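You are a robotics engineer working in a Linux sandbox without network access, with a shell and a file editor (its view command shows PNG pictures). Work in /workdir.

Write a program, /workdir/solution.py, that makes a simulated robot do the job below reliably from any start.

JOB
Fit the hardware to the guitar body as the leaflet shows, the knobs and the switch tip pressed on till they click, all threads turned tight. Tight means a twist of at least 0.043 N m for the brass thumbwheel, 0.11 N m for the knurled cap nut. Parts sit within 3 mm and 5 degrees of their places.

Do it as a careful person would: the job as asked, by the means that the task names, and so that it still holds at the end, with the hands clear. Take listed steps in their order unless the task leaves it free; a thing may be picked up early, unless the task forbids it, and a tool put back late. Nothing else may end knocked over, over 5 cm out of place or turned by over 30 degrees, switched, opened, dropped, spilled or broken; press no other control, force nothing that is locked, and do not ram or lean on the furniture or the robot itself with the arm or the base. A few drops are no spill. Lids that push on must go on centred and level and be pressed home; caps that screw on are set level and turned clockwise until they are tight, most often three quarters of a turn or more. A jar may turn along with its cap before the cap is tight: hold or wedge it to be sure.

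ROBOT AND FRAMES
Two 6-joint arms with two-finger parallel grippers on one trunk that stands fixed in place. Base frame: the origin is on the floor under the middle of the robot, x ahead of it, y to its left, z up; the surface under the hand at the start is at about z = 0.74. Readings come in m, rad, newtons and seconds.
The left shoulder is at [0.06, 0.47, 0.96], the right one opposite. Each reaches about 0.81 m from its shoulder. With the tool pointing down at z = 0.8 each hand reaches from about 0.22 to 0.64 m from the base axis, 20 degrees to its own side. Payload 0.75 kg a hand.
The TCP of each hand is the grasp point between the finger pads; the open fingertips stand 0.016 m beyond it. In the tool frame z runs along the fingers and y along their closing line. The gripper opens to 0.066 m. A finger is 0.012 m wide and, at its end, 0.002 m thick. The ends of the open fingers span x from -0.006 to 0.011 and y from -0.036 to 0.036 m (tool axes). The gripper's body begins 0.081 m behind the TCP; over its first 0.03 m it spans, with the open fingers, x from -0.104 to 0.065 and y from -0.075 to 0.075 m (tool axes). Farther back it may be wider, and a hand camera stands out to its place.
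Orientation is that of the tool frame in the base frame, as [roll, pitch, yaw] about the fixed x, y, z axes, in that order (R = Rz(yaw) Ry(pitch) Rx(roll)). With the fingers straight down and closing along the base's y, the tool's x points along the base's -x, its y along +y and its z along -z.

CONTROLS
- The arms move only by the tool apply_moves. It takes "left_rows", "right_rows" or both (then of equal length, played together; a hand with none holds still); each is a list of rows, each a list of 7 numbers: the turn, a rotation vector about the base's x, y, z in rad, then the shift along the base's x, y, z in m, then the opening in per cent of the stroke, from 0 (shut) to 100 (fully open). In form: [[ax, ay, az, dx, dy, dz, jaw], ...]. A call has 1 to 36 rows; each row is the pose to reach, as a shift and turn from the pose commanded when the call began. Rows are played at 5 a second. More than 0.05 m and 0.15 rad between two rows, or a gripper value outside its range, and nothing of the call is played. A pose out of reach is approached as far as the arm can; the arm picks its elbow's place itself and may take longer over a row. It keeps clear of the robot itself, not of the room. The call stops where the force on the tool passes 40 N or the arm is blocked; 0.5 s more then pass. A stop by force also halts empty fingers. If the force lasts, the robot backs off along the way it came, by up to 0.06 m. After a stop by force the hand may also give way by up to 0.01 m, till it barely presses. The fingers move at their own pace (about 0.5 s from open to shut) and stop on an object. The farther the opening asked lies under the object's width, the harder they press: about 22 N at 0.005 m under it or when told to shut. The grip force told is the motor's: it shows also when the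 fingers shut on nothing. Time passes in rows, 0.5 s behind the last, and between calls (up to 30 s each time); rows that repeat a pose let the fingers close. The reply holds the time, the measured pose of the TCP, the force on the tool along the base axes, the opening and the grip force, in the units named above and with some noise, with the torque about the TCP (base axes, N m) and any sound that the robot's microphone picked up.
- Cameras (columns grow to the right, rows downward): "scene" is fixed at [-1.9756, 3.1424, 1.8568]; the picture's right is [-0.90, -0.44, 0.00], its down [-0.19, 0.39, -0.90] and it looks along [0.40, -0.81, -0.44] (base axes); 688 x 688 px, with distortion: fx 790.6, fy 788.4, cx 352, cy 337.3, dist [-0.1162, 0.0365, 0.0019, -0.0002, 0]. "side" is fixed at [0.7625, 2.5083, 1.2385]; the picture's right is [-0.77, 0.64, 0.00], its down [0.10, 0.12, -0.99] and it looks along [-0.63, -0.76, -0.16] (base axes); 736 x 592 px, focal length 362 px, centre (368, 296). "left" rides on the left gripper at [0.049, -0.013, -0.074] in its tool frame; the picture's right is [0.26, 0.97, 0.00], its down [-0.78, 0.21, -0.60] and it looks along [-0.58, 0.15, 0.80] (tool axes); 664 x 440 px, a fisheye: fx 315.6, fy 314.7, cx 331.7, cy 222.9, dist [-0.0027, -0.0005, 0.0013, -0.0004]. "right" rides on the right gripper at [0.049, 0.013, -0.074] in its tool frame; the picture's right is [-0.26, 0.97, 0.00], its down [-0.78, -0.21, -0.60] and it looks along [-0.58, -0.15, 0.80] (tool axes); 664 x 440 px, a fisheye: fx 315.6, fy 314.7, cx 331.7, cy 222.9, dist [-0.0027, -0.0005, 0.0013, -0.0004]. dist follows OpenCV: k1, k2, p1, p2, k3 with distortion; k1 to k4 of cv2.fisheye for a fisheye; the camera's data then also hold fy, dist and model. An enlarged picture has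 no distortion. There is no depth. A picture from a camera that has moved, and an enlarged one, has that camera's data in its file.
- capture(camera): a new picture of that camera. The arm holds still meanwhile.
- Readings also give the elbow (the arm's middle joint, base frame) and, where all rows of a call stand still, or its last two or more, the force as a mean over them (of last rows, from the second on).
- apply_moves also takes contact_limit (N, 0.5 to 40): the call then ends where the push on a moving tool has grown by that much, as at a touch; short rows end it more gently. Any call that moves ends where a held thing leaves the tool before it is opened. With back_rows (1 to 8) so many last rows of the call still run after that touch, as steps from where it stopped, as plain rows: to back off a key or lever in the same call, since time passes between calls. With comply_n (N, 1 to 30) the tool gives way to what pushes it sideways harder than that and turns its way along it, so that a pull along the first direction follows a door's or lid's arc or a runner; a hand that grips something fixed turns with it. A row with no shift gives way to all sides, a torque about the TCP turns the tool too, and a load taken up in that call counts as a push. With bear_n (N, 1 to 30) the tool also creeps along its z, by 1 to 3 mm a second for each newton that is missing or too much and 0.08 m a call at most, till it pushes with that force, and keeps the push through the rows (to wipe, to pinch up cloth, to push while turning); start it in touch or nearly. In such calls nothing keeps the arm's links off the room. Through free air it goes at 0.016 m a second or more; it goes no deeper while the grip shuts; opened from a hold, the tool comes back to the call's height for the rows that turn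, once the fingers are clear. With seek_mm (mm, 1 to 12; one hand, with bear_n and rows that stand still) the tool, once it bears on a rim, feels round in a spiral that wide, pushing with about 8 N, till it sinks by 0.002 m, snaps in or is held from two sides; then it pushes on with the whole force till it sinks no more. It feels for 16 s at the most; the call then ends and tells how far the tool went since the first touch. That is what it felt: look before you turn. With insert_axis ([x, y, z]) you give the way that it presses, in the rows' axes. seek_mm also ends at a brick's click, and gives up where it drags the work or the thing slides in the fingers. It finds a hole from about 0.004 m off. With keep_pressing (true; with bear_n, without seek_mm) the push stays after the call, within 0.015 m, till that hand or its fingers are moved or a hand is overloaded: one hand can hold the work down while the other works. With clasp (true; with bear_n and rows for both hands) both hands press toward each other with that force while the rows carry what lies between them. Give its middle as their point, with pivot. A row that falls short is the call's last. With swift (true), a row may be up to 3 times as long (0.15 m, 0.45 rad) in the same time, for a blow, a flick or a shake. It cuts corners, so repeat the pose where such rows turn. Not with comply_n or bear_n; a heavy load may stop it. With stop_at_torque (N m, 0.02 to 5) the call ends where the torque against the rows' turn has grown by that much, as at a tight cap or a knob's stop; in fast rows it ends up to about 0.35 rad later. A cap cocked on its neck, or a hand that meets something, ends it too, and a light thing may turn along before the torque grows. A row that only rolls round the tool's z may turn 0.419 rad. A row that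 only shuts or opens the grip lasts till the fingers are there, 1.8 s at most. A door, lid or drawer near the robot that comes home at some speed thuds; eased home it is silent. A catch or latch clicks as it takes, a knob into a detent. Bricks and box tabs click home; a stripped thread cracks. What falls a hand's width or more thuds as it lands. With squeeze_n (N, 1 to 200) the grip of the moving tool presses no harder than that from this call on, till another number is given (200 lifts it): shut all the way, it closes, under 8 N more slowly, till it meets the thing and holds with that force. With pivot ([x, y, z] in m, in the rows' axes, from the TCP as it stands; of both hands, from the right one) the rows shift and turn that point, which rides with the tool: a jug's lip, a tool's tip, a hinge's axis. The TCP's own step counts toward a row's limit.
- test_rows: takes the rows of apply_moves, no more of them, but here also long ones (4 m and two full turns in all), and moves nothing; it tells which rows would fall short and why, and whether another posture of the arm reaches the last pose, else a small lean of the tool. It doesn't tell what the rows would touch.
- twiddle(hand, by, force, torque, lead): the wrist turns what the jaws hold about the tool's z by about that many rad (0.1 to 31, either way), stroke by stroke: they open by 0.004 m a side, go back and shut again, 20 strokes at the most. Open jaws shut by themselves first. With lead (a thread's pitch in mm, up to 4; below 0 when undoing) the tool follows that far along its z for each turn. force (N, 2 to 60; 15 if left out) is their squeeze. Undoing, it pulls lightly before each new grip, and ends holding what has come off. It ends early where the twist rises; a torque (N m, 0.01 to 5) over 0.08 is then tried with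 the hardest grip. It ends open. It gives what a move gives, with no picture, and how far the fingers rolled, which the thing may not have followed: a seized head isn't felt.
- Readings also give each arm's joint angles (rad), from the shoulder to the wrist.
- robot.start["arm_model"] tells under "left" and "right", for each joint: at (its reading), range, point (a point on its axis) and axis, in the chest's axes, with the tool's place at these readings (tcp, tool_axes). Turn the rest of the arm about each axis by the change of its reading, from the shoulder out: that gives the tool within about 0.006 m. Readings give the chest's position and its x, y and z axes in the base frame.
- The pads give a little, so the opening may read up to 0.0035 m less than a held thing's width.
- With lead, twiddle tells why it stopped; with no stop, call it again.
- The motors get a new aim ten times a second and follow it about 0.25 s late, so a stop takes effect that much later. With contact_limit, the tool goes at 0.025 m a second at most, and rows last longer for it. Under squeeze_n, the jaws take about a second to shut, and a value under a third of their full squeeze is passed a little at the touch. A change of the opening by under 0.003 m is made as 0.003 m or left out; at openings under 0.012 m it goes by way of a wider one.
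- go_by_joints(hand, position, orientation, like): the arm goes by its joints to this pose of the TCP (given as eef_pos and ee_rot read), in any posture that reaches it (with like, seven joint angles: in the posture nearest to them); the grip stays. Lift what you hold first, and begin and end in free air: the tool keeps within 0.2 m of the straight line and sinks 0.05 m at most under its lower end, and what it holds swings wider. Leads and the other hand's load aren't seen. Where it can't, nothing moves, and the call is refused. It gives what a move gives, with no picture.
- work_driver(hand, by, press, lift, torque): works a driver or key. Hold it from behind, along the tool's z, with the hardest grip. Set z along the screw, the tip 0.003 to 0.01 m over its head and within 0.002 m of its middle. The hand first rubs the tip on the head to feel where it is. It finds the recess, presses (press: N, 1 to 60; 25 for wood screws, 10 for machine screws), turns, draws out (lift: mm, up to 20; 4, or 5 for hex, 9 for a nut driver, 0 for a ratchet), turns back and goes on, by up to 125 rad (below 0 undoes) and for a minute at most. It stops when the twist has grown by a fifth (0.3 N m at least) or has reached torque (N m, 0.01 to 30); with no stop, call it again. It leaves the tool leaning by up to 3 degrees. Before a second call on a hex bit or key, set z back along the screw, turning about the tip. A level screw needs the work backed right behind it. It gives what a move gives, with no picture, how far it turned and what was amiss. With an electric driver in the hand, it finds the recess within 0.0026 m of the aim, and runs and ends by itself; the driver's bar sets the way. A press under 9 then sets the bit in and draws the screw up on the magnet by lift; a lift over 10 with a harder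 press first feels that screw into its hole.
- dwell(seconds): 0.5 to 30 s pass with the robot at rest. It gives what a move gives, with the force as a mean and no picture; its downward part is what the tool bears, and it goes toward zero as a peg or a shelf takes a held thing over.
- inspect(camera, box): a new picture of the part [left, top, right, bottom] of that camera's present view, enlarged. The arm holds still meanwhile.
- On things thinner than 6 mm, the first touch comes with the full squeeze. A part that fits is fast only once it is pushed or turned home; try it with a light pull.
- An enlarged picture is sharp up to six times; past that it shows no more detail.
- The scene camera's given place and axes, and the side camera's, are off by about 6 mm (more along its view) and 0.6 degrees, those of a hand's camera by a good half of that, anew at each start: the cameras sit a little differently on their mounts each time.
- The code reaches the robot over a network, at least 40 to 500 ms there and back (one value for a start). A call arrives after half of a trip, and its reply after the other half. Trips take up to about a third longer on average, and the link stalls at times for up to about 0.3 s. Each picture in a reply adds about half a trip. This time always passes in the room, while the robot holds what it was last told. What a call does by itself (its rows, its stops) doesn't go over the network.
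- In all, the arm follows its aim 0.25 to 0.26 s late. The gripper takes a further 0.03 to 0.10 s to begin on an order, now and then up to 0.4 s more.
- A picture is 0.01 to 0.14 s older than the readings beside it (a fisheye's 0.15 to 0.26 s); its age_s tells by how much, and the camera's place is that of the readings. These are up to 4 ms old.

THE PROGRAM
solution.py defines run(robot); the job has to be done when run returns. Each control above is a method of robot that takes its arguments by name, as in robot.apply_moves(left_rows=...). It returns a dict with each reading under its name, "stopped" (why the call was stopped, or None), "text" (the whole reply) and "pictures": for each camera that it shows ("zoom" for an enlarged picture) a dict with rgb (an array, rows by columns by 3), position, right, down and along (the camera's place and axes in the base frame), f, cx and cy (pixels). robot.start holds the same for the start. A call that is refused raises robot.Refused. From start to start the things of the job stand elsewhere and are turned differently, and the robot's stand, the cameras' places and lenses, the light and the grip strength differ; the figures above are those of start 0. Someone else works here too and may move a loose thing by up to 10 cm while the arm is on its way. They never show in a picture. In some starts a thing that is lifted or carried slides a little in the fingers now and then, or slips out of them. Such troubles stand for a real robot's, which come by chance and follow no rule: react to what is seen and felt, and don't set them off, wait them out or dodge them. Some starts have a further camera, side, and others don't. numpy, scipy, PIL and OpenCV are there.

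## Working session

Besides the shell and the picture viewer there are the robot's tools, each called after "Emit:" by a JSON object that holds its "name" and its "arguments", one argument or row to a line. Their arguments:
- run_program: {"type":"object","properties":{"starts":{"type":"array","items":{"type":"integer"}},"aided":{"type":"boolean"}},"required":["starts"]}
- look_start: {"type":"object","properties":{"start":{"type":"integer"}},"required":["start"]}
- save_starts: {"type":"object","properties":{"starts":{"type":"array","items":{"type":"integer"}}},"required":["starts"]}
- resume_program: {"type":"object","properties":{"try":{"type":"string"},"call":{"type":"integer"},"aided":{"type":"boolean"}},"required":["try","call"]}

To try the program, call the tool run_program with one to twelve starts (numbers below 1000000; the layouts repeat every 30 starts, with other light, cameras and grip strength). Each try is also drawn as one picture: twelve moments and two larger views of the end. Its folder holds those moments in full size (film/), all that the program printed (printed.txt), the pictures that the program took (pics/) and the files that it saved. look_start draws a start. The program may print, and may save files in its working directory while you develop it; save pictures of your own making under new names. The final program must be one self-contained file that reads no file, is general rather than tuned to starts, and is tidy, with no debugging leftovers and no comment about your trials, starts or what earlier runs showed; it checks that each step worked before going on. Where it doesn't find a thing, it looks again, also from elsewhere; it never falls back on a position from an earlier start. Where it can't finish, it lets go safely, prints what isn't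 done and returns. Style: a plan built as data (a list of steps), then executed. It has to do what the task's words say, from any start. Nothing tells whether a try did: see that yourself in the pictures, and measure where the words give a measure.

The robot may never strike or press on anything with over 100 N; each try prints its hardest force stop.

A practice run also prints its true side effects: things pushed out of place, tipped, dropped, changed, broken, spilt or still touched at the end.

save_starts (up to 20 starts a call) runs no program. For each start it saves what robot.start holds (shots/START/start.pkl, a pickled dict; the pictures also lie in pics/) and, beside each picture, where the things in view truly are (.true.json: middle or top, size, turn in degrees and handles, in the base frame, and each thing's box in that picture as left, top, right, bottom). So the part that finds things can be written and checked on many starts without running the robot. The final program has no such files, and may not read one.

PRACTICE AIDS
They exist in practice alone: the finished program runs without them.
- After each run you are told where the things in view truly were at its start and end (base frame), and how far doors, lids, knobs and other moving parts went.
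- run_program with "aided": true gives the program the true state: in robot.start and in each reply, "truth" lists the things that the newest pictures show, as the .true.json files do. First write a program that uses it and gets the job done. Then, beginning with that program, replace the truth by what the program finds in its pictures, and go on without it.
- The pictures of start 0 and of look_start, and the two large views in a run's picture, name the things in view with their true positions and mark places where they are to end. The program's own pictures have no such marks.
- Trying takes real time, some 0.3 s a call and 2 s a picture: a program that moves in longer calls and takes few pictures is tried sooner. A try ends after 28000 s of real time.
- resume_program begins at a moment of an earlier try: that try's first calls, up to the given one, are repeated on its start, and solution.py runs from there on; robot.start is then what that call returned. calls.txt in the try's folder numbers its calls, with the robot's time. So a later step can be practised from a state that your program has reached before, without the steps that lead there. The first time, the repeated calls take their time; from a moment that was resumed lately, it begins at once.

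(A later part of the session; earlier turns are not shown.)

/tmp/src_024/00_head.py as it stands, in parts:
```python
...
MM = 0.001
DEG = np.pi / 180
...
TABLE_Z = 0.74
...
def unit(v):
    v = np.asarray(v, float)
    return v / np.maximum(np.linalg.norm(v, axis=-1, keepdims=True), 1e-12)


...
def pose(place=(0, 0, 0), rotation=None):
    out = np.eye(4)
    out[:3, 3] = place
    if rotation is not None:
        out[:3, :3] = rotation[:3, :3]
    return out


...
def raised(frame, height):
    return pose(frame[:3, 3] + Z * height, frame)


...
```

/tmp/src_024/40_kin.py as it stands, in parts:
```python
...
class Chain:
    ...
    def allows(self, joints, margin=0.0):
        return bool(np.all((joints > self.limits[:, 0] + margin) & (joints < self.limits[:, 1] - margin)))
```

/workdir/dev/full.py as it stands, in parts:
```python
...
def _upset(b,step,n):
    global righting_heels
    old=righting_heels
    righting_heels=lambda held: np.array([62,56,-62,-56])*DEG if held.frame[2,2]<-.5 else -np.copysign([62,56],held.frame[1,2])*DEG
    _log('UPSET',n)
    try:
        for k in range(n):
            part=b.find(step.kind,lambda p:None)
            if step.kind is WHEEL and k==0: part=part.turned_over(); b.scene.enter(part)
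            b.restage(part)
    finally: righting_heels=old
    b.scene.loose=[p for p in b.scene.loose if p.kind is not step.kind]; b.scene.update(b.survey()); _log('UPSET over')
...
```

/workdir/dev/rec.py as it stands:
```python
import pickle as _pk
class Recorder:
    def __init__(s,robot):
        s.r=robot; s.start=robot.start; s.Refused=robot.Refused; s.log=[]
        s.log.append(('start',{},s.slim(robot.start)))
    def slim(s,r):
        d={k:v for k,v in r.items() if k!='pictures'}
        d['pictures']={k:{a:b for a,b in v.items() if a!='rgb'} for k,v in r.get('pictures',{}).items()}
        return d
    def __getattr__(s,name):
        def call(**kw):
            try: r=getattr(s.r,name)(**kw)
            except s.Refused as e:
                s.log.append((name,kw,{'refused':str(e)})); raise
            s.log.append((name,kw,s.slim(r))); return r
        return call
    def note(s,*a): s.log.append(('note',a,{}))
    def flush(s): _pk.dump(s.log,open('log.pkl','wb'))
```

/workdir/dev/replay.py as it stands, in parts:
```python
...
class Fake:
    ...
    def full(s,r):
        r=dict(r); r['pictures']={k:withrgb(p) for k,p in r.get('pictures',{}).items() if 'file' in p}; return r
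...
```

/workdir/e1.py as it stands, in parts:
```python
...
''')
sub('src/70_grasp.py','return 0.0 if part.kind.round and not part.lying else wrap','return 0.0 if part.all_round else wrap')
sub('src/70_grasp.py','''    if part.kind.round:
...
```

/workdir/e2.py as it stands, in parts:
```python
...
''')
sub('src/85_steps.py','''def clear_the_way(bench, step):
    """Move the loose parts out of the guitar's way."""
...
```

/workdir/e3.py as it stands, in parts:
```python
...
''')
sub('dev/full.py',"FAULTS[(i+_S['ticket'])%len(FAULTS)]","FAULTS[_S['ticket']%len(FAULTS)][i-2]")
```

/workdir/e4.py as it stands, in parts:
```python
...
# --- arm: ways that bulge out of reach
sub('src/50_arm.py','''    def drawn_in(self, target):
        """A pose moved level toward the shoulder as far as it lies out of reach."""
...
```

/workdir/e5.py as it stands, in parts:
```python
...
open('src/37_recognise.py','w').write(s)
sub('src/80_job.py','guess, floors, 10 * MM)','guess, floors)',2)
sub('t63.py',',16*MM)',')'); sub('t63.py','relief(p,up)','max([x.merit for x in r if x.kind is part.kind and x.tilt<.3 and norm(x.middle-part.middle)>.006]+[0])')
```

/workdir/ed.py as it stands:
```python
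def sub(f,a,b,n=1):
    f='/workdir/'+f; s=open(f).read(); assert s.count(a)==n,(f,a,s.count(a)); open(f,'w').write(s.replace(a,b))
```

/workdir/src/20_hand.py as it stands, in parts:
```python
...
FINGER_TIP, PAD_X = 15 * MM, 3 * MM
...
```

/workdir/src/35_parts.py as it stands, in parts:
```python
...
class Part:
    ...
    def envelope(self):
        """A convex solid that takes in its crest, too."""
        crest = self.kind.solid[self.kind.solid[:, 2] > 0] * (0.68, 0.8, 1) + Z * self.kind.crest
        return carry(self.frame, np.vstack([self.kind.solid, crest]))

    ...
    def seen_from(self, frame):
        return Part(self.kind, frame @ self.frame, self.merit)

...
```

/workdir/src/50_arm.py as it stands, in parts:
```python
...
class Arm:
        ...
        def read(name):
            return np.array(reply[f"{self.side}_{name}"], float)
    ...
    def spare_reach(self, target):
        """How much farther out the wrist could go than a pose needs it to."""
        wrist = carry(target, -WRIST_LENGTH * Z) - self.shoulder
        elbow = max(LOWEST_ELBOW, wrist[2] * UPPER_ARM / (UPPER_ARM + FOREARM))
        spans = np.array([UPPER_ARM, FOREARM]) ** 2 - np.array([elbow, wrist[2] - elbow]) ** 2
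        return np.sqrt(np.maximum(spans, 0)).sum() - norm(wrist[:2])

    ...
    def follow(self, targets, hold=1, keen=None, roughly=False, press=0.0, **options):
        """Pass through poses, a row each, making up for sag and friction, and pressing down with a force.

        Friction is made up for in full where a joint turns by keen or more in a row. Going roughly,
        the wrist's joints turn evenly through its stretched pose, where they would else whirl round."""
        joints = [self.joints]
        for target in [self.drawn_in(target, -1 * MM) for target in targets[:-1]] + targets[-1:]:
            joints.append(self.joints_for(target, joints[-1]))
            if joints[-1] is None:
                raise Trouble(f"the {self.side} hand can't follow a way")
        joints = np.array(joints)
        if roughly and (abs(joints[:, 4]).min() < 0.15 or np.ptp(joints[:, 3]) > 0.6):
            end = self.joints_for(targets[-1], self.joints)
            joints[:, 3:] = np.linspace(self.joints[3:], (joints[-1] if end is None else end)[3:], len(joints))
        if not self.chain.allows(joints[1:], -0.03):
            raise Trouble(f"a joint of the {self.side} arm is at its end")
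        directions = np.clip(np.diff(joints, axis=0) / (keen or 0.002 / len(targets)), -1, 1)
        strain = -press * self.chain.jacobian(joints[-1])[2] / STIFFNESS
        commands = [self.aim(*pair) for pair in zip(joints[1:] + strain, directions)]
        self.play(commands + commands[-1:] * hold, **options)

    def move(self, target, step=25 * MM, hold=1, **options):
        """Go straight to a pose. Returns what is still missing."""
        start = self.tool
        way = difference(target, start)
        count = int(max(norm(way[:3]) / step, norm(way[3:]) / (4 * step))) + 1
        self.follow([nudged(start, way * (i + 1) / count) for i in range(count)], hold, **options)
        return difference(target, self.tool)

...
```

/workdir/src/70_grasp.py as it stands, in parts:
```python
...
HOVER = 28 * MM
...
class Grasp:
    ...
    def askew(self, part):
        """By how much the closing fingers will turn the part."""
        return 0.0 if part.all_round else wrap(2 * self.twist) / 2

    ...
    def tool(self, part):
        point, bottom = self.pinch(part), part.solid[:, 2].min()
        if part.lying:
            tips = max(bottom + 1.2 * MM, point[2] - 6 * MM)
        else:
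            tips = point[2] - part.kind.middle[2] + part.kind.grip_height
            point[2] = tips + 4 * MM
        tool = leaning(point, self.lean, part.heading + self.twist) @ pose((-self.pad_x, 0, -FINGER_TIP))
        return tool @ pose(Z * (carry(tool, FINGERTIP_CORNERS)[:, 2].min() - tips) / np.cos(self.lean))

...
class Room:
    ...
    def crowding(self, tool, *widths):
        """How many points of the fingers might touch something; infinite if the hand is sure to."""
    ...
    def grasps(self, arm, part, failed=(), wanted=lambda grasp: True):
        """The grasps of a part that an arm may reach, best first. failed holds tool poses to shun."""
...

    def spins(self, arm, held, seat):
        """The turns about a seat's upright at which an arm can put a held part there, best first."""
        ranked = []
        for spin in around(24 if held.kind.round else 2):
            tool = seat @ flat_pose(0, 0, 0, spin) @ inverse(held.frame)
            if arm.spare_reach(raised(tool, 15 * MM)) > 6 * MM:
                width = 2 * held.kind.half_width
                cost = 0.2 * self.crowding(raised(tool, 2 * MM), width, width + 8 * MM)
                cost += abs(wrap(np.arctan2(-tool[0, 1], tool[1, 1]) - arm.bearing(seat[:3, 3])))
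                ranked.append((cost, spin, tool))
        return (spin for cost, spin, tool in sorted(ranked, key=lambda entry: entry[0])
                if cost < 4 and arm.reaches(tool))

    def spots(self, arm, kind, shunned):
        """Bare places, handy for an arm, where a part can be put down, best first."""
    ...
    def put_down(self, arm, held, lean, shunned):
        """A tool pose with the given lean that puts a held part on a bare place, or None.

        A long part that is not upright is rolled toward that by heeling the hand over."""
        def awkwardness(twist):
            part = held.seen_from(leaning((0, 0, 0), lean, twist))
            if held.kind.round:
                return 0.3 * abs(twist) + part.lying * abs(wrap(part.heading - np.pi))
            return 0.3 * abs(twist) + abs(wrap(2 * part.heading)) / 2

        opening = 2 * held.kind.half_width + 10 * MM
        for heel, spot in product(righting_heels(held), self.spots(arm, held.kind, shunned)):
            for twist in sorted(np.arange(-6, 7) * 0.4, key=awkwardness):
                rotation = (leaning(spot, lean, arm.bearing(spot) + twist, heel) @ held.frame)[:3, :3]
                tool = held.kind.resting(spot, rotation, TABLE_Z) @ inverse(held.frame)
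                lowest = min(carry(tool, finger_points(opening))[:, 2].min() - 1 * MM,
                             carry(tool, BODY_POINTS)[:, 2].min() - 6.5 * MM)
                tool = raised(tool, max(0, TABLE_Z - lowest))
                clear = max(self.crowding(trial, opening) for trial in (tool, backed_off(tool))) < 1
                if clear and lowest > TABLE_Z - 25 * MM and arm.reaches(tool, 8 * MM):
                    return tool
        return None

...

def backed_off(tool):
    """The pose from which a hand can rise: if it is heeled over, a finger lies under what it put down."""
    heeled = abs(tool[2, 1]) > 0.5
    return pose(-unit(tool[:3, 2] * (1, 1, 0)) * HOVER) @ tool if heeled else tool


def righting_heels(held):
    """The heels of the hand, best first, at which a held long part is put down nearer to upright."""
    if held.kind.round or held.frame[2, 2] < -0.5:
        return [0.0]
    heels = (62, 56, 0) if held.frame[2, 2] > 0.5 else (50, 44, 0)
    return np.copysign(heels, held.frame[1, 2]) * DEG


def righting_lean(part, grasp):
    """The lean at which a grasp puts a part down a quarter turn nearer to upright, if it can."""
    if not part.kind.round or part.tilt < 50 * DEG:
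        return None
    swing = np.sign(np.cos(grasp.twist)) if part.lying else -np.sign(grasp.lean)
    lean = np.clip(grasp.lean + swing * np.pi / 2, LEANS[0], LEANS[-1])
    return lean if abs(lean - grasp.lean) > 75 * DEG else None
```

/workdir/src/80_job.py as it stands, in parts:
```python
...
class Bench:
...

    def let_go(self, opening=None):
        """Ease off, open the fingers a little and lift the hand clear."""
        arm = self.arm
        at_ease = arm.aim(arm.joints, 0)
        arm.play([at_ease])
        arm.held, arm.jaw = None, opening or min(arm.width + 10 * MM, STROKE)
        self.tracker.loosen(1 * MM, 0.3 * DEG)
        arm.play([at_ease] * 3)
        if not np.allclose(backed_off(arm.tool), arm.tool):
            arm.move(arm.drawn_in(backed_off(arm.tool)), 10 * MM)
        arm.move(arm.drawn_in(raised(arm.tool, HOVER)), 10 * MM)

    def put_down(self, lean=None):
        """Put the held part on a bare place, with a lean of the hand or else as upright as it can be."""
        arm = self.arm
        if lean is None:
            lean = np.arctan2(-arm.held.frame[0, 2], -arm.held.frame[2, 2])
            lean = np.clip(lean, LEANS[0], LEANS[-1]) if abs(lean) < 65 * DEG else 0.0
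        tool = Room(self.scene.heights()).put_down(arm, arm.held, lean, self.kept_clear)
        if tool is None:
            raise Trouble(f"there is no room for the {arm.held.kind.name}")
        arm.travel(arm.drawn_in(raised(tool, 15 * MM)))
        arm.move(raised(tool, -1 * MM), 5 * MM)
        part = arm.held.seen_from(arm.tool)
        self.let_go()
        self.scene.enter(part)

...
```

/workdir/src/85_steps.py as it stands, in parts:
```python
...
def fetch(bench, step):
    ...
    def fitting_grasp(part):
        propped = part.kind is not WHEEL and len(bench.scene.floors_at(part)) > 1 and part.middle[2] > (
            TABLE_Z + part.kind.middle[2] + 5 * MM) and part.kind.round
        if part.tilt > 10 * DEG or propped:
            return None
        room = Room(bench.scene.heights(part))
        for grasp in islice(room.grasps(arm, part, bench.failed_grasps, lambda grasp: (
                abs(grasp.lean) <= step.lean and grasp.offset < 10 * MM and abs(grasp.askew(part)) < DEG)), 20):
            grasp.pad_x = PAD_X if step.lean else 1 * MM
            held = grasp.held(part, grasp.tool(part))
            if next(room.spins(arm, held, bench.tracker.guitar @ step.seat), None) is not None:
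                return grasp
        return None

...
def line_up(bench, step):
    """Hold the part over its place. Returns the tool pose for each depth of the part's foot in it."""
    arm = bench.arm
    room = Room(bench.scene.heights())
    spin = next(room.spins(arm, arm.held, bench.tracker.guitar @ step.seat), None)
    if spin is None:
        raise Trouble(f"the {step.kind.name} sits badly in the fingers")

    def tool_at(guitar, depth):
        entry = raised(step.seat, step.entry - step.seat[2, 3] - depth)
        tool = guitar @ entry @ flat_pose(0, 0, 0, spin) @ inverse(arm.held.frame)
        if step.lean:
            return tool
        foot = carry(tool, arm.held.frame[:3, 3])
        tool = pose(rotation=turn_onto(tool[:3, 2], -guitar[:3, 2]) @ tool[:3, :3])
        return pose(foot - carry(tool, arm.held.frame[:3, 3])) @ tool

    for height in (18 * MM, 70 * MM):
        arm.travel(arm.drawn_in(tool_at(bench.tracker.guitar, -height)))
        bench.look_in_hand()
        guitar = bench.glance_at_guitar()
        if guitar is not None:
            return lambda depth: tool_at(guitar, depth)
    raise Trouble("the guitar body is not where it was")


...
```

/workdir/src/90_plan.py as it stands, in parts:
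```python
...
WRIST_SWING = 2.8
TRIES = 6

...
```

```bash
cd /workdir; python3 - <<'EOF'
from ed import sub
sub('src/70_grasp.py','''            tips = max(bottom + 1.2 * MM, point[2] - 6 * MM)''','''            tips = max(bottom + 1.2 * MM, point[2] - (6 if part.kind.round else 1.5) * MM)''')
sub('src/70_grasp.py','''        opening = 2 * held.kind.half_width + 10 * MM
        for heel, spot in product(righting_heels(held), self.spots(arm, held.kind, shunned)):
''','''        for (heel, drop), spot in product(righting_heels(held), self.spots(arm, held.kind, shunned)):
            opening = np.ptp(held.envelope[:, 1]) + 10 * MM * (heel == 0)
''')
sub('src/70_grasp.py','lowest > TABLE_Z - 25 * MM and','lowest > TABLE_Z - drop and')
sub('src/70_grasp.py','''                clear = max(self.crowding(trial, opening) for trial in (tool, backed_off(tool))) < 1
''','''                clear = self.crowding(tool, opening) + (heel and self.crowding(backed_off(tool), opening)) < 1
''')
s=open('src/70_grasp.py').read()
a=s.index('def backed_off'); b=s.index('def righting_lean')
s=s[:a]+'''def backed_off(tool):
    """A leaning or heeled tool pose drawn back level, to get a finger out from under a part."""
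    return pose(-unit(tool[:3, 2] * (1, 1, 0)) * HOVER) @ tool


def righting_heels(held):
    """Heels of the hand that roll a held long part toward upright, with the drop allowed at each."""
    heels = []
    if not held.kind.round and held.frame[2, 2] > -0.5:
        heels = [(62, 25), (56, 25)] if held.frame[2, 2] > 0.5 else [(50, 3), (46, 3)]
    return [(np.copysign(heel, held.frame[1, 2]) * DEG, drop * MM) for heel, drop in heels + [(0, 25)]]


'''+s[b:]
open('src/70_grasp.py','w').write(s)
sub('src/80_job.py','''    def let_go(self, opening=None):''','''    def let_go(self, opening=None, heeled=False):''')
sub('src/80_job.py','''        if not np.allclose(backed_off(arm.tool), arm.tool):
''','''        if heeled:
''')
sub('src/80_job.py','''        arm.move(raised(tool, -1 * MM), 5 * MM)
        part = arm.held.seen_from(arm.tool)
        self.let_go()
''','''        heeled = abs(tool[2, 1]) > 0.5
        arm.move(raised(tool, -(3 if heeled else 1) * MM), 5 * MM)
        part = arm.held.seen_from(arm.tool)
        self.let_go(heeled=heeled)
''')
sub('src/80_job.py','''            lean = np.arctan2(-arm.held.frame[0, 2], -arm.held.frame[2, 2])
''','''            (ahead, _, up), _, (down, _, level) = arm.held.frame[:3, :3]
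            lean = np.arctan2(-up, -level) if arm.held.kind.round else np.arctan(-down / ahead)
''')
sub('src/50_arm.py','''        if not self.chain.allows(joints[1:], -0.03):''','''        if roughly:
            joints[1:, 3:] = np.clip(joints[1:, 3:], *self.chain.limits[3:].T)
        if not self.chain.allows(joints[1:], -0.03):''')
sub('src/70_grasp.py','''    def spins(self, arm, held, seat):
        """The turns about a seat's upright at which an arm can put a held part there, best first."""''','''    def spins(self, arm, held, seat, spare):
        """The turns about a seat's upright at which an arm can put a held part there, best first."""''')
sub('src/70_grasp.py','arm.spare_reach(raised(tool, 15 * MM)) > 6 * MM:','arm.spare_reach(raised(tool, 15 * MM)) > spare:')
sub('src/85_steps.py','''        for grasp in islice(room.grasps(arm, part, bench.failed_grasps, lambda grasp: (
                abs(grasp.lean) <= step.lean and grasp.offset < 10 * MM and abs(grasp.askew(part)) < DEG)), 20):
            grasp.pad_x = PAD_X if step.lean else 1 * MM
            held = grasp.held(part, grasp.tool(part))
            if next(room.spins(arm, held, bench.tracker.guitar @ step.seat), None) is not None:
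''','''        grasps = islice(room.grasps(arm, part, bench.failed_grasps, lambda grasp: (
            abs(grasp.lean) <= step.lean and grasp.offset < 10 * MM and abs(grasp.askew(part)) < DEG)), 20)
        for spare, grasp in product((12 * MM, 6 * MM), grasps):
            grasp.pad_x = PAD_X if step.lean else 1 * MM
            held = grasp.held(part, grasp.tool(part))
            if next(room.spins(arm, held, bench.tracker.guitar @ step.seat, spare), None) is not None:
''')
sub('src/85_steps.py','''    spin = next(room.spins(arm, arm.held, bench.tracker.guitar @ step.seat), None)
''','''    spin = next((spin for spare in (6 * MM, 1 * MM)
                 for spin in room.spins(arm, arm.held, bench.tracker.guitar @ step.seat, spare)), None)
''')
sub('src/90_plan.py','TRIES = 6','TRIES = 8')
sub('dev/full.py','''    righting_heels=lambda held: np.array([62,56,-62,-56])*DEG if held.frame[2,2]<-.5 else -np.copysign([62,56],held.frame[1,2])*DEG''','''    righting_heels=lambda held: [(h,.025) for h in (np.array([66,62,-66,-62,0])*DEG if held.frame[2,2]<-.5 else -np.copysign([50,46,0],held.frame[1,2])*DEG)]''')
EOF
sed -n '/    def put_down/,/    def restage/p' src/80_job.py; sed -n '/    def put_down/,/    def rake/p' src/70_grasp.py
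```

```text
    def put_down(self, lean=None):
        """Put the held part on a bare place, with a lean of the hand or else as upright as it can be."""
        arm = self.arm
        if lean is None:
            (ahead, _, up), _, (down, _, level) = arm.held.frame[:3, :3]
            lean = np.arctan2(-up, -level) if arm.held.kind.round else np.arctan(-down / ahead)
            lean = np.clip(lean, LEANS[0], LEANS[-1]) if abs(lean) < 65 * DEG else 0.0
        tool = Room(self.scene.heights()).put_down(arm, arm.held, lean, self.kept_clear)
        if tool is None:
            raise Trouble(f"there is no room for the {arm.held.kind.name}")
        arm.travel(arm.drawn_in(raised(tool, 15 * MM)))
        heeled = abs(tool[2, 1]) > 0.5
        arm.move(raised(tool, -(3 if heeled else 1) * MM), 5 * MM)
        part = arm.held.seen_from(arm.tool)
        self.let_go(heeled=heeled)
        self.scene.enter(part)

    def restage(self, part):
    def put_down(self, arm, held, lean, shunned):
        """A tool pose with the given lean that puts a held part on a bare place, or None.

        A long part that is not upright is rolled toward that by heeling the hand over."""
        def awkwardness(twist):
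            part = held.seen_from(leaning((0, 0, 0), lean, twist))
            if held.kind.round:
                return 0.3 * abs(twist) + part.lying * abs(wrap(part.heading - np.pi))
            return 0.3 * abs(twist) + abs(wrap(2 * part.heading)) / 2

        for (heel, drop), spot in product(righting_heels(held), self.spots(arm, held.kind, shunned)):
            opening = np.ptp(held.envelope[:, 1]) + 10 * MM * (heel == 0)
            for twist in sorted(np.arange(-6, 7) * 0.4, key=awkwardness):
                rotation = (leaning(spot, lean, arm.bearing(spot) + twist, heel) @ held.frame)[:3, :3]
                tool = held.kind.resting(spot, rotation, TABLE_Z) @ inverse(held.frame)
                lowest = min(carry(tool, finger_points(opening))[:, 2].min() - 1 * MM,
                             carry(tool, BODY_POINTS)[:, 2].min() - 6.5 * MM)
                tool = raised(tool, max(0, TABLE_Z - lowest))
                clear = self.crowding(tool, opening) + (heel and self.crowding(backed_off(tool), opening)) < 1
                if clear and lowest > TABLE_Z - drop and arm.reaches(tool, 8 * MM):
                    return tool
        return None

    def rake(self, arm, part):
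```

```bash
cd /workdir && ls && wc -l src/*.py && cat mk.sh
```

```text
__pycache__
ba0.pkl
ba0.py
ba1.pkl
ba1.py
calls.py
cmds.pkl
dev
e1.py
e2.py
e3.py
e4.py
e5.py
ed.py
fing.pkl
fing.py
fing2.py
fing3.py
layouts.pkl
lg.sh
mk.sh
mont.py
outl.py
pics
pics1.pkl
pics2.pkl
runs
scenes.pkl
seats.pkl
shots
solution.py
src
st.sh
start0
stiff.pkl
summ.py
summ2.py
t1.pkl
t1.py
t10.py
t11.py
t12.py
t13.py
t14.py
t15.py
t16.py
t17.py
t18.py
t19.py
t2.py
t20.py
t21.py
t22.py
t23.py
t24.py
t25.py
t26.py
t27.py
t28.py
t29.py
t3.py
t30.py
t31.py
t32.py
t33.py
t34.py
t35.py
t36.py
t37.py
t38.py
t39.py
t4.py
t40.py
t41.py
t42.py
t43.py
t44.py
t45.py
t46.py
t47.py
t48.py
t49.py
t5.py
t50.py
t51.py
t52.py
t53.py
t54.py
t55.py
t56.py
t57.py
t58.py
t59.py
t6.py
t60.py
t61.py
t62.py
t63.py
t64.py
t65.py
t66.py
t67.py
t68.py
t69.py
t7.py
t70.py
t8.py
t9.py
top.npy
   114 src/00_head.py
   268 src/10_picture.py
    63 src/20_hand.py
   113 src/30_guitar.py
   161 src/35_parts.py
    31 src/36_colour.py
   109 src/37_recognise.py
    50 src/40_kin.py
   268 src/50_arm.py
   116 src/55_chart.py
   105 src/60_world.py
   152 src/65_scene.py
   193 src/70_grasp.py
   296 src/80_job.py
   361 src/85_steps.py
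   100 src/90_plan.py
  2500 total
#!/bin/sh
# ./mk.sh final | ./mk.sh [steps list] [state file]
cd /workdir
if [ "$1" = final ]; then cat src/*.py > solution.py; else
cat src/*.py dev/rec.py dev/full.py > solution.py
echo "STEPS=[$1]; RESUME='$2'.split()" >> solution.py; fi
python3 -m py_compile solution.py
```

```bash
cd /workdir && cat src/00_head.py src/10_picture.py src/20_hand.py src/30_guitar.py
```

```text
"""Fit the hardware to the guitar body, following the leaflet.

All lengths are in metres unless they are multiplied by MM; poses are 4 x 4 matrices.
"""
from contextlib import suppress
from dataclasses import dataclass, replace
from itertools import islice, product
from typing import Callable

import cv2
import numpy as np
from scipy.ndimage import gaussian_filter1d
from scipy.spatial.transform import Rotation

MM = 0.001
DEG = np.pi / 180
X, Y, Z = np.eye(3)
DOWN = np.diag([-1.0, 1.0, -1.0])
TABLE_Z = 0.74


class Trouble(Exception):
    """A step did not work out."""


class Stuck(Trouble):
    """A part that was to be lifted sits fast on its pin."""


# ---------------------------------------------------------------- geometry

def unit(v):
    v = np.asarray(v, float)
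    return v / np.maximum(np.linalg.norm(v, axis=-1, keepdims=True), 1e-12)


def norm(v):
    return float(np.linalg.norm(v))


def turn(vector):
    """Rotation matrix of a rotation vector."""
    return cv2.Rodrigues(np.array(vector, float))[0]


def turn_vector(matrix):
    sine = (matrix[(2, 0, 1), (1, 2, 0)] - matrix[(1, 2, 0), (2, 0, 1)]) / 2
    cosine = (np.trace(matrix[:3, :3]) - 1) / 2
    if cosine < -0.9:
        return Rotation.from_matrix(matrix[:3, :3]).as_rotvec()
    return sine / np.sinc(np.arctan2(norm(sine), cosine) / np.pi)


def turn_onto(a, b):
    """The shortest rotation that takes the direction a to the direction b."""
    axis = np.cross(unit(a), unit(b))
    return turn(unit(axis) * np.arctan2(norm(axis), unit(a) @ unit(b)))


def angle_between(a, b):
    return float(np.arccos(np.clip(unit(a) @ unit(b), -1, 1)))


def wrap(angle):
    return (angle + np.pi) % (2 * np.pi) - np.pi


def pose(place=(0, 0, 0), rotation=None):
    out = np.eye(4)
    out[:3, 3] = place
    if rotation is not None:
        out[:3, :3] = rotation[:3, :3]
    return out


def flat_pose(x, y, z, yaw=0.0):
    return pose((x, y, z), turn(Z * yaw))


def yaw_of(frame):
    return float(np.arctan2(frame[1, 0], frame[0, 0]))


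def inverse(frame):
    return pose(-frame[:3, :3].T @ frame[:3, 3], frame[:3, :3].T)


def carry(frame, points):
    return np.asarray(points, float) @ frame[:3, :3].T + frame[:3, 3]


def nudged(frame, step):
    """The frame shifted by step[:3] and turned about its own origin by step[3:], in outer axes."""
    return pose(frame[:3, 3] + step[:3], turn(step[3:]) @ frame[:3, :3])


def difference(target, frame):
    """The step with which nudged() takes the frame to the target."""
    return np.r_[target[:3, 3] - frame[:3, 3], turn_vector(target[:3, :3] @ frame[:3, :3].T)]


def raised(frame, height):
    return pose(frame[:3, 3] + Z * height, frame)


def circle(centre, radius, angles):
    out = np.c_[np.cos(angles), np.sin(angles), np.zeros(len(angles))]
    return np.asarray(centre, float) + radius * out


def around(count):
    return np.arange(count) * 2 * np.pi / count


# ---------------------------------------------------------------- pictures and edge fitting

class Lens:
    """A pinhole or fisheye projection between camera coordinates and pixels."""

    def __init__(self, data):
        self.focal = np.array([data["f"], data.get("fy", data["f"])], float)
        self.centre = np.array([data["cx"], data["cy"]], float) - 0.5
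        self.fisheye = np.array(data["dist"][:4]) if data.get("model") == "fisheye" else None
        self.size = np.array(data["rgb"].shape[1::-1])

    def bend(self, angle):
        return 1 + angle ** 2 * np.polyval(self.fisheye[::-1], angle ** 2)

    def pixels(self, points):
        points = np.atleast_2d(points)
        if self.fisheye is None:
            scale = 1 / np.maximum(points[:, 2], 1e-4)
        else:
            radius = np.maximum(np.hypot(points[:, 0], points[:, 1]), 1e-9)
            angle = np.arctan2(radius, points[:, 2])
            scale = angle * self.bend(angle) / radius
        return points[:, :2] * scale[:, None] * self.focal + self.centre

    def rays(self, pixels):
        flat = (np.atleast_2d(pixels) - self.centre) / self.focal
        if self.fisheye is None:
            return unit(np.c_[flat, np.ones(len(flat))])
        radius = np.maximum(np.hypot(*flat.T), 1e-9)
        angle = radius / self.bend(radius / self.bend(radius))
        return np.c_[flat * (np.sin(angle) / radius)[:, None], np.cos(angle)]

    def shows(self, pixels, margin=4):
        return ((pixels > margin) & (pixels < self.size - 1 - margin)).all(1)


class Picture(Lens):
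    """A picture with the place of its camera and the solids (camera frame) that block its view."""

    def __init__(self, data, camera=None, blockers=(), cloth=None):
        super().__init__(data)
        self.image = np.asarray(data["rgb"], np.float32)[..., :3]
        self.camera = camera
        self.blockers = list(blockers)
        self.cloth = cloth
        self.zoom = self.focal[0] / 315

    def colours(self, pixels, image=None):
        pixels = pixels.astype(np.float32)
        return cv2.remap(self.image if image is None else image, pixels[..., 0], pixels[..., 1],
                         cv2.INTER_LINEAR, borderMode=cv2.BORDER_REPLICATE)

    def blocked(self, points, margin=0.012):
        out = points[:, 2] < 0.01
        for solid in self.blockers:
            out |= behind(points, solid, margin)
        return out

    def sight(self, points):
        """Which points of the room are in clear view, and their pixels."""
        points = carry(inverse(self.camera), points)
        pixels = self.pixels(points)
        seen = self.shows(pixels) & (unit(points)[:, 2] > 0.5)
        seen[seen] = ~self.blocked(points[seen], 0.03)
        return seen, pixels


def outline_of(points):
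    """Indices, in order, of the camera-frame points that make the outline of their convex hull."""
    flat = points[:, :2] / np.maximum(points[:, 2:], 1e-3)
    return cv2.convexHull((flat * 1000).astype(np.float32), returnPoints=False).ravel()


def behind(points, solid, margin):
    """Which points appear inside a convex solid's outline, widened by an angle."""
    corners = solid[outline_of(solid)]
    walls = unit(np.cross(corners, np.roll(corners, -1, 0)))
    walls *= np.sign(walls @ corners.mean(0))[:, None]
    return (unit(points) @ walls.T).min(1) > -margin


@dataclass
class Edges:
    """Points on edges, with the direction of each edge, its outer side and the colour inside it.

    A colour of zero stands for any contrast."""
    points: np.ndarray
    along: np.ndarray
    outward: np.ndarray
    colour: np.ndarray

    def __add__(self, other):
        return Edges(*(np.vstack(pair) for pair in zip(vars(self).values(), vars(other).values())))

    def only(self, keep):
        return Edges(*(column[keep] for column in vars(self).values()))

    def seen_from(self, frame):
        rotation = frame[:3, :3].T
        return Edges(carry(frame, self.points), self.along @ rotation, self.outward @ rotation,
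                     self.colour)


ANY = (0, 0, 0)
BRIGHT = (0, 0.2, 0.8)
DARK = (-0.7, -0.3, 0)
GOLD = (0, 1, -0.6)
NO_EDGES = Edges(*np.zeros((4, 0, 3)))


def line_edges(start, end, outward, count, colour, spare=0.08):
    start, end = np.asarray(start, float), np.asarray(end, float)
    points = start + np.linspace(spare, 1 - spare, count)[:, None] * (end - start)
    return Edges(points, *(np.tile(np.asarray(v, float), (count, 1))
                           for v in (unit(end - start), outward, colour)))


def ring_edges(centre, radius, angles, colour):
    outward = circle((0, 0, 0), 1, angles)
    return Edges(circle(centre, radius, angles), np.cross(Z, outward), outward,
                 np.tile(np.asarray(colour, float), (len(angles), 1)))


def silhouette_edges(solid, frame, count, colour):
    """The outline of a convex solid whose pose in the camera frame is given."""
    seen = carry(frame, solid)
    order = outline_of(seen)
    order = np.r_[order, order[0]]
    run = np.r_[0, np.cumsum(np.linalg.norm(np.diff(unit(seen[order]), axis=0), axis=1))]
    spots = (np.arange(count) + 0.5) / count * run[-1]
    side = np.searchsorted(run, spots) - 1
    share = (spots - run[side]) / (run[side + 1] - run[side])
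    start, end = solid[order[side]], solid[order[side + 1]]
    points = start + share[:, None] * (end - start)
    outward = unit(np.cross(end - start, points - inverse(frame)[:3, 3]))
    outward *= np.sign(((points - solid.mean(0)) * outward).sum(1))[:, None]
    return Edges(points, unit(end - start), outward, np.tile(np.asarray(colour, float), (count, 1)))


def project_edges(picture, edges):
    """Of camera-frame edges: which are in view, their pixels and their outward picture normals."""
    pixels = picture.pixels(edges.points)
    along = unit(picture.pixels(edges.points + 1e-4 * edges.along) - pixels)
    normals = np.c_[along[:, 1], -along[:, 0]]
    outward = picture.pixels(edges.points + 1e-4 * edges.outward) - pixels
    normals[(outward * normals).sum(1) < 0] *= -1
    keep = picture.shows(pixels) & ~picture.blocked(edges.points)
    return keep, pixels, normals


def edge_response(slopes, colour):
    """How strongly colour slopes (outward; edge, sample, channel) look like the wanted edges."""
    signed = -np.einsum("nsc,nc->ns", slopes, colour)
    free = ~colour.any(1)
    return np.where(free[:, None], np.linalg.norm(slopes, axis=2) / 1.7, signed)


def find_edges(picture, pixels, normals, colour, reach):
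    """The offset along each normal of the best edge within reach, and its strength."""
    blur = max(1.0, picture.zoom / 4)
    half = int(np.ceil(reach + 3 * blur))
    steps = np.arange(-half, half + 1.0)
    sideways = np.c_[-normals[:, 1], normals[:, 0]]
    profile = sum(picture.colours((pixels + side * sideways)[:, None]
                                  + steps[:, None] * normals[:, None]) for side in (-1, 0, 1)) / 3
    response = edge_response(gaussian_filter1d(profile, blur, axis=1, order=1, mode="nearest"), colour)
    response *= blur
    middle = response[:, 1:-1]
    peak = (middle >= response[:, 2:]) & (middle > response[:, :-2]) & (abs(steps[1:-1]) <= reach)
    merit = peak * np.sqrt(np.maximum(middle, 0)) * np.exp(-0.7 * (steps[1:-1] / reach) ** 2)
    best, row = merit.argmax(1) + 1, np.arange(len(pixels))
    before, top, after = (response[row, best + k] for k in (-1, 0, 1))
    fine = 0.5 * (before - after) / np.minimum(before - 2 * top + after, -1e-6)
    return steps[best] + np.clip(fine, -1, 1), np.where(merit.max(1) > 0, top, 0)


def best_shift(picture, edges, span, clip=10.0):
    """The turn of the view, within an angle, that best lays camera-frame edges on the picture."""
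    keep, pixels, normals = project_edges(picture, edges)
    if keep.sum() < 6:
        return np.eye(3), -np.inf
    pixels, normals, colour = pixels[keep], normals[keep], edges.colour[keep]
    reach = span * picture.focal[0]
    blur = max(1.0, reach / 22)
    smooth = cv2.GaussianBlur(picture.image, (0, 0), blur)
    grid = np.linspace(-reach, reach, 2 * int(reach / blur) + 1)
    shifts = np.stack(np.meshgrid(grid, grid), -1).reshape(-1, 2)
    spots = pixels[:, None] + shifts
    slopes = (picture.colours(spots + blur * normals[:, None], smooth)
              - picture.colours(spots - blur * normals[:, None], smooth)) / 2
    merit = np.clip(edge_response(slopes, colour), -0.3 * clip, clip).mean(0)
    middle = pixels.mean(0)
    return (turn_onto(picture.rays(middle)[0], picture.rays(middle + shifts[merit.argmax()])[0]),
            float(merit.max()))


@dataclass
class Fit:
    """A fitted pose (camera frame), the picture's information on it, and the edge points found or not."""
    frame: np.ndarray
    information: np.ndarray
    matched: int
    missed: int

    @property
    def share(self):
        return self.matched / max(1, self.matched + self.missed)


def fit_edges(picture, edges_at, start, expected, spread, reaches, faint=4.0):
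    """Fit a pose in the camera frame to the picture's edges.

    edges_at(frame) gives the thing's edges in its own frame; expected and spread are the mean and
    covariance (of a nudge) known beforehand; reaches are the search widths in unenlarged pixels."""
    prior = np.linalg.inv(spread)
    frame, information, close = start, np.zeros((6, 6)), np.zeros(0, bool)
    grain = 0.3 * max(1.0, picture.zoom / 2)
    for reach in reaches:
        edges = edges_at(frame)
        keep, pixels, normals = project_edges(picture, edges.seen_from(frame))
        if keep.sum() < 4:
            return Fit(frame, np.zeros((6, 6)), 0, 0)
        edges, pixels, normals = edges.only(keep), pixels[keep], normals[keep]
        reach = max(2.0, reach * picture.zoom)
        offset, strength = find_edges(picture, pixels, normals, edges.colour, reach)
        found = pixels + offset[:, None] * normals
        trust = np.clip(strength / faint - 0.5, 0, 1)

        def misses(trial):
            return ((picture.pixels(carry(trial, edges.points)) - found) * normals).sum(1)

        for _ in range(3):
            miss = misses(frame)
            slope = np.stack([misses(nudged(frame, 1e-6 * e)) - miss for e in np.eye(6)], 1) / 1e-6
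            weight = trust / (1 + (miss / max(1.3 * grain, 0.2 * reach)) ** 2) / (2 * grain) ** 2
            information = slope.T @ (slope * weight[:, None])
            pull = slope.T @ (weight * miss) + prior @ difference(frame, expected)
            frame = nudged(frame, -np.linalg.solve(information + prior, pull))
        close = (trust > 0.3) & (abs(misses(frame)) < 3.5 * grain)
    return Fit(frame, information, int(close.sum()), int((~close).sum()))


def spread_of(shift, tilt, axes=None):
    """Covariance of a nudge from its standard deviations along and about the given axes."""
    spread = np.diag(np.r_[np.broadcast_to(shift, 3), np.broadcast_to(tilt, 3)] ** 2)
    both = np.kron(np.eye(2), np.eye(3) if axes is None else axes[:3, :3])
    return both @ spread @ both.T


def lock_on(picture, edges_at, guess, expected, spread, span, good=0.8):
    """Fit a pose from a guess that may be turned by up to the span and somewhat off in distance."""
    middle = carry(guess, edges_at(guess).points.mean(0))
    trials = []
    for roll in np.linspace(-span, span, 2 * int(span / (2.5 * DEG)) + 1) if span > 2.5 * DEG else [0.0]:
        for scale in (-0.3 * span, 0, 0.3 * span) if span > 2.5 * DEG else [0.0]:
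            frame = pose(middle * scale, turn(unit(middle) * roll)) @ guess
            swing, merit = best_shift(picture, edges_at(frame).seen_from(frame), span)
            trials.append((merit, pose(rotation=swing) @ frame))
    best = None
    for _, frame in sorted(trials, key=lambda trial: -trial[0])[:4]:
        fit = fit_edges(picture, edges_at, frame, expected, spread, (5, 4, 3, 2, 1.5, 1, 0.7))
        if best is None or fit.matched > best.matched:
            best = fit
        if best.share > good:
            break
    return best


# ---------------------------------------------------------------- the hand and its camera

FINGER_TIP, PAD_X = 15 * MM, 3 * MM
FINGER_SOLIDS = [np.array(corners) * MM for corners in (
    [(-1, 0, 15), (9, 0, 15), (9, 2, 15), (-30, 8, -58), (-30, 16, -58), (16, 17, -22),
     (21, 4, -38), (21, 24, -42)],
    [(27, 5, -45), (27, 26, -45), (27, 5, -57), (27, 28, -59), (15, 5, -64), (15, 36, -64),
     (-30, 8, -66), (-30, 36, -66), (21, 4, -38), (21, 24, -40)])]


def finger_solids(width):
    """Convex pieces of both fingers in the tool frame."""
    return [(solid + Y * width / 2) * (1, side, 1) for side in (1, -1) for solid in FINGER_SOLIDS]


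def finger_points(width):
    """Points all over both fingers in the tool frame."""
    up, across, out, side = np.meshgrid(np.r_[0:40:4, 40:81:8], np.linspace(0, 1, 5), (0, 0.5, 1), (1, -1))
    x = -1 - 0.4 * up + across * (10 + 0.6 * up)
    return np.stack([x, side * (width / 2 / MM + out * (2 + 0.4 * up)), 15 - up], -1).reshape(-1, 3) * MM


BODY_POINTS = np.vstack(
    [np.stack(np.meshgrid(np.linspace(-104, 65, 12), np.linspace(-75, 75, 11), -81), -1).reshape(-1, 3),
     circle((49, 0, -68), 22, around(10))]
    + [circle((0, 0, z), 60, around(16)) for z in (-130, -170, -210, -240)]) * MM


def leaning(place, lean, azimuth, heel=0.0):
    """A tool pose whose fingers point forward along an azimuth by the lean, and to its left by the heel."""
    return pose(place, turn(Z * azimuth) @ turn(X * heel) @ turn(-Y * lean) @ DOWN)


def finger_edges(camera_side, width):
    """The finger edges that stand out against the table in the hand's camera."""
    dim = (-0.3, -1, 0)
    out = NO_EDGES
    for side in (1, -1):
        def at(x, y, z):
            return x * MM, side * (y * MM + width / 2), z * MM
        out += line_edges(at(-0.99, 0, 14.49), at(-13.94, 3.64, -21), -X, 10, dim, 0.05)
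        out += line_edges(at(-0.99, 0, 14.49), at(8.9, 0, 14.55), Z, 6, dim, 0.2)
        out += line_edges(at(8.9, 2.02, 14.55), at(14.5, 14.8, -13.9), (1, side, 0), 10, dim, 0.06)
    return out


def calibrate_mount(picture, mount, width):
    """The camera's true place on the hand, from where the fingers appear in its picture."""
    edges = finger_edges(np.sign(mount[1, 3]), width)
    seen = edges.seen_from(inverse(mount))
    _, _, normals = project_edges(picture, seen)
    grid = np.arange(-10, 11) * MM
    shifts = np.stack(np.meshgrid(grid, grid, grid), -1).reshape(-1, 3)
    spots = picture.pixels((seen.points[:, None] + shifts).reshape(-1, 3)).reshape(len(normals), -1, 2)
    smooth = cv2.GaussianBlur(picture.image[..., 1], (0, 0), 2)
    slope = (picture.colours(spots + normals[:, None], smooth)
             - picture.colours(spots - normals[:, None], smooth)) / 2
    start = pose(shifts[np.minimum(abs(slope), 5).sum(0).argmax()]) @ inverse(mount)
    fit = fit_edges(picture, lambda frame: edges, start, inverse(mount),
                    spread_of(3 * MM, 0.35 * DEG), (4, 2, 2), faint=3.0)
    return inverse(fit.frame), fit


# ---------------------------------------------------------------- the guitar body
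# Its frame lies on the top face in the middle of the bridge pickup's cavity, y toward the neck.

BODY_HEIGHT = 42 * MM
BODY_OUTLINE = np.array([
    (0, -190), (-40, -186), (-75, -176), (-105, -160), (-130, -134), (-144, -104), (-148, -75),
    (-145, -45), (-135, -15), (-120, 12), (-105, 40), (-100, 62), (-103, 85), (-111, 115),
    (-118, 145), (-116, 168), (-105, 183), (-88, 188), (-75, 175), (-66, 161), (-48, 159),
    (-29, 173), (28, 176), (45, 170), (62, 178), (72, 203), (85, 218), (103, 217), (118, 203),
    (126, 170), (122, 135), (110, 105), (99, 65), (101, 35), (118, 3), (135, -27), (146, -55),
    (147, -80), (140, -115), (125, -142), (100, -163), (60, -181), (30, -188)]) * MM
CAVITY_HALF = np.array([43.45, 17.95]) * MM
CAVITY_DEPTH = 14 * MM
CAVITIES = {"bridge cavity": np.array([0, 0, 0]) * MM, "neck cavity": np.array([0, 84, 0]) * MM}
POCKET_HALF, POCKET_START = 28 * MM, 114 * MM


@dataclass
class Pin:
    """An upright pin on the body: a base (flange or nut) with a shaft that ends in a small flat."""
    place: np.ndarray
    base_radius: float
    base_height: float
    radius: float
    height: float
    flat: float
    kind: str


def _pin(x, y, kind, *sizes):
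    return Pin(np.array([x, y, 0]) * MM, *(np.array(sizes) * MM), kind)


PINS = {
    "near post": _pin(-37, -48, "screw", 4.92, 1.24, 2.5, 19.05, 1.47),
    "far post": _pin(37, -48, "screw", 4.92, 1.24, 2.5, 19.05, 1.47),
    "near stud": _pin(-41, -94, "screw", 6.94, 4.73, 3.0, 24.05, 2.06),
    "far stud": _pin(41, -94, "screw", 6.94, 4.73, 3.0, 24.05, 2.06),
    "first shaft": _pin(-108, -52, "pot", 6.42, 2.78, 3.0, 14.0, 2.2),
    "second shaft": _pin(-96, -116, "pot", 6.42, 2.78, 3.0, 14.0, 2.2),
    "lever": _pin(-88, 10, "switch", 10.87, 0.82, 2.0, 23.1, 1.16),
}


def pin_solids(pin):
    """Convex pieces of a pin that can hide what lies behind them."""
    pieces = [(pin.radius, pin.base_height, pin.height)]
    if pin.kind == "switch":
        pieces += [(7 * MM, pin.base_height, 6 * MM), (5 * MM, pin.base_height, 14 * MM)]
    return [np.vstack([circle(pin.place + Z * z, radius, around(12)) for z in (low, high)])
            for radius, low, high in pieces]


def pin_edges(pin, eye):
    """The edges of a pin's base, and those of its shaft, seen from a place."""
    base, top = pin.place + Z * pin.base_height, pin.place + Z * pin.height
    away = np.arctan2(*(pin.place - eye)[1::-1])
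    if pin.kind == "pot":
        corners = circle(base, pin.base_radius, around(6))
        foot = sum((line_edges(a, b, unit((a + b) / 2 - base), 2, BRIGHT, 0.3)
                    for a, b in zip(corners, np.roll(corners, -1, 0))), NO_EDGES)
        return foot, ring_edges(top, pin.flat, around(12), GOLD)
    foot = ring_edges(base, pin.base_radius, around(20 if pin.kind == "switch" else 12), BRIGHT)
    shaft = ring_edges(top, pin.flat, away + np.array([-0.5, 0, 0.5]), BRIGHT)
    if pin.kind == "screw":
        for side in circle((0, 0, 0), 1, away + np.array([-1, 1]) * np.pi / 2):
            rim = pin.place + pin.radius * side
            shaft += line_edges(rim + Z * pin.height * 0.55, rim + Z * pin.height * 0.85, side, 3,
                                BRIGHT, 0)
    return foot, shaft


def cavity_edges(place):
    out = NO_EDGES
    for axis, count in ((0, 8), (1, 12)):
        normal, along = np.eye(3)[axis], np.eye(3)[1 - axis] * CAVITY_HALF[1 - axis]
        for side in (1, -1):
            middle = place + side * normal * CAVITY_HALF[axis]
            out += line_edges(middle - along, middle + along, side * normal, count, DARK)
    return out


def guitar_edges(frame, fitted):
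    """The visible edges of the body, with the parts fitted to it, at a pose in the camera frame."""
    eye = inverse(frame)[:3, 3]
    low, high = sum((cavity_edges(place) for place in CAVITIES.values()), NO_EDGES), NO_EDGES
    for pin in PINS.values():
        foot, shaft = pin_edges(pin, eye)
        low, high = low + foot, high + shaft
    pocket = np.array([POCKET_HALF, POCKET_START, 0])
    low += line_edges(pocket * (-1, 1, 1), pocket, -Y, 8, ANY)
    for side in (1, -1):
        low += line_edges(pocket * (side, 1, 1), pocket * (side, 1, 1) + Y * 40 * MM, X * side, 4, ANY)

    def clear(edges, solids, margin):
        seen = carry(frame, edges.points)
        hidden = np.zeros(len(seen), bool)
        for solid in solids:
            hidden |= behind(seen, carry(frame, solid), margin)
        return edges.only(~hidden)

    low = clear(low, [solid for pin in PINS.values() for solid in pin_solids(pin)], 0.004)
    out = clear(low + high, [part.envelope for part in fitted], 0.012)
    for part in fitted:
        if part.kind.rings is POLES:
            top = part.kind.top().outline(frame @ part.frame).only(slice(None, None, 2))
            if "black" in part.kind.colours:
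                top += part.kind.marks(frame @ part.frame).only(slice(None, None, 3))
            out += clear(top.seen_from(part.frame),
                         [other.envelope for other in fitted if other.kind.rings is not POLES], 0.012)
    return out
```

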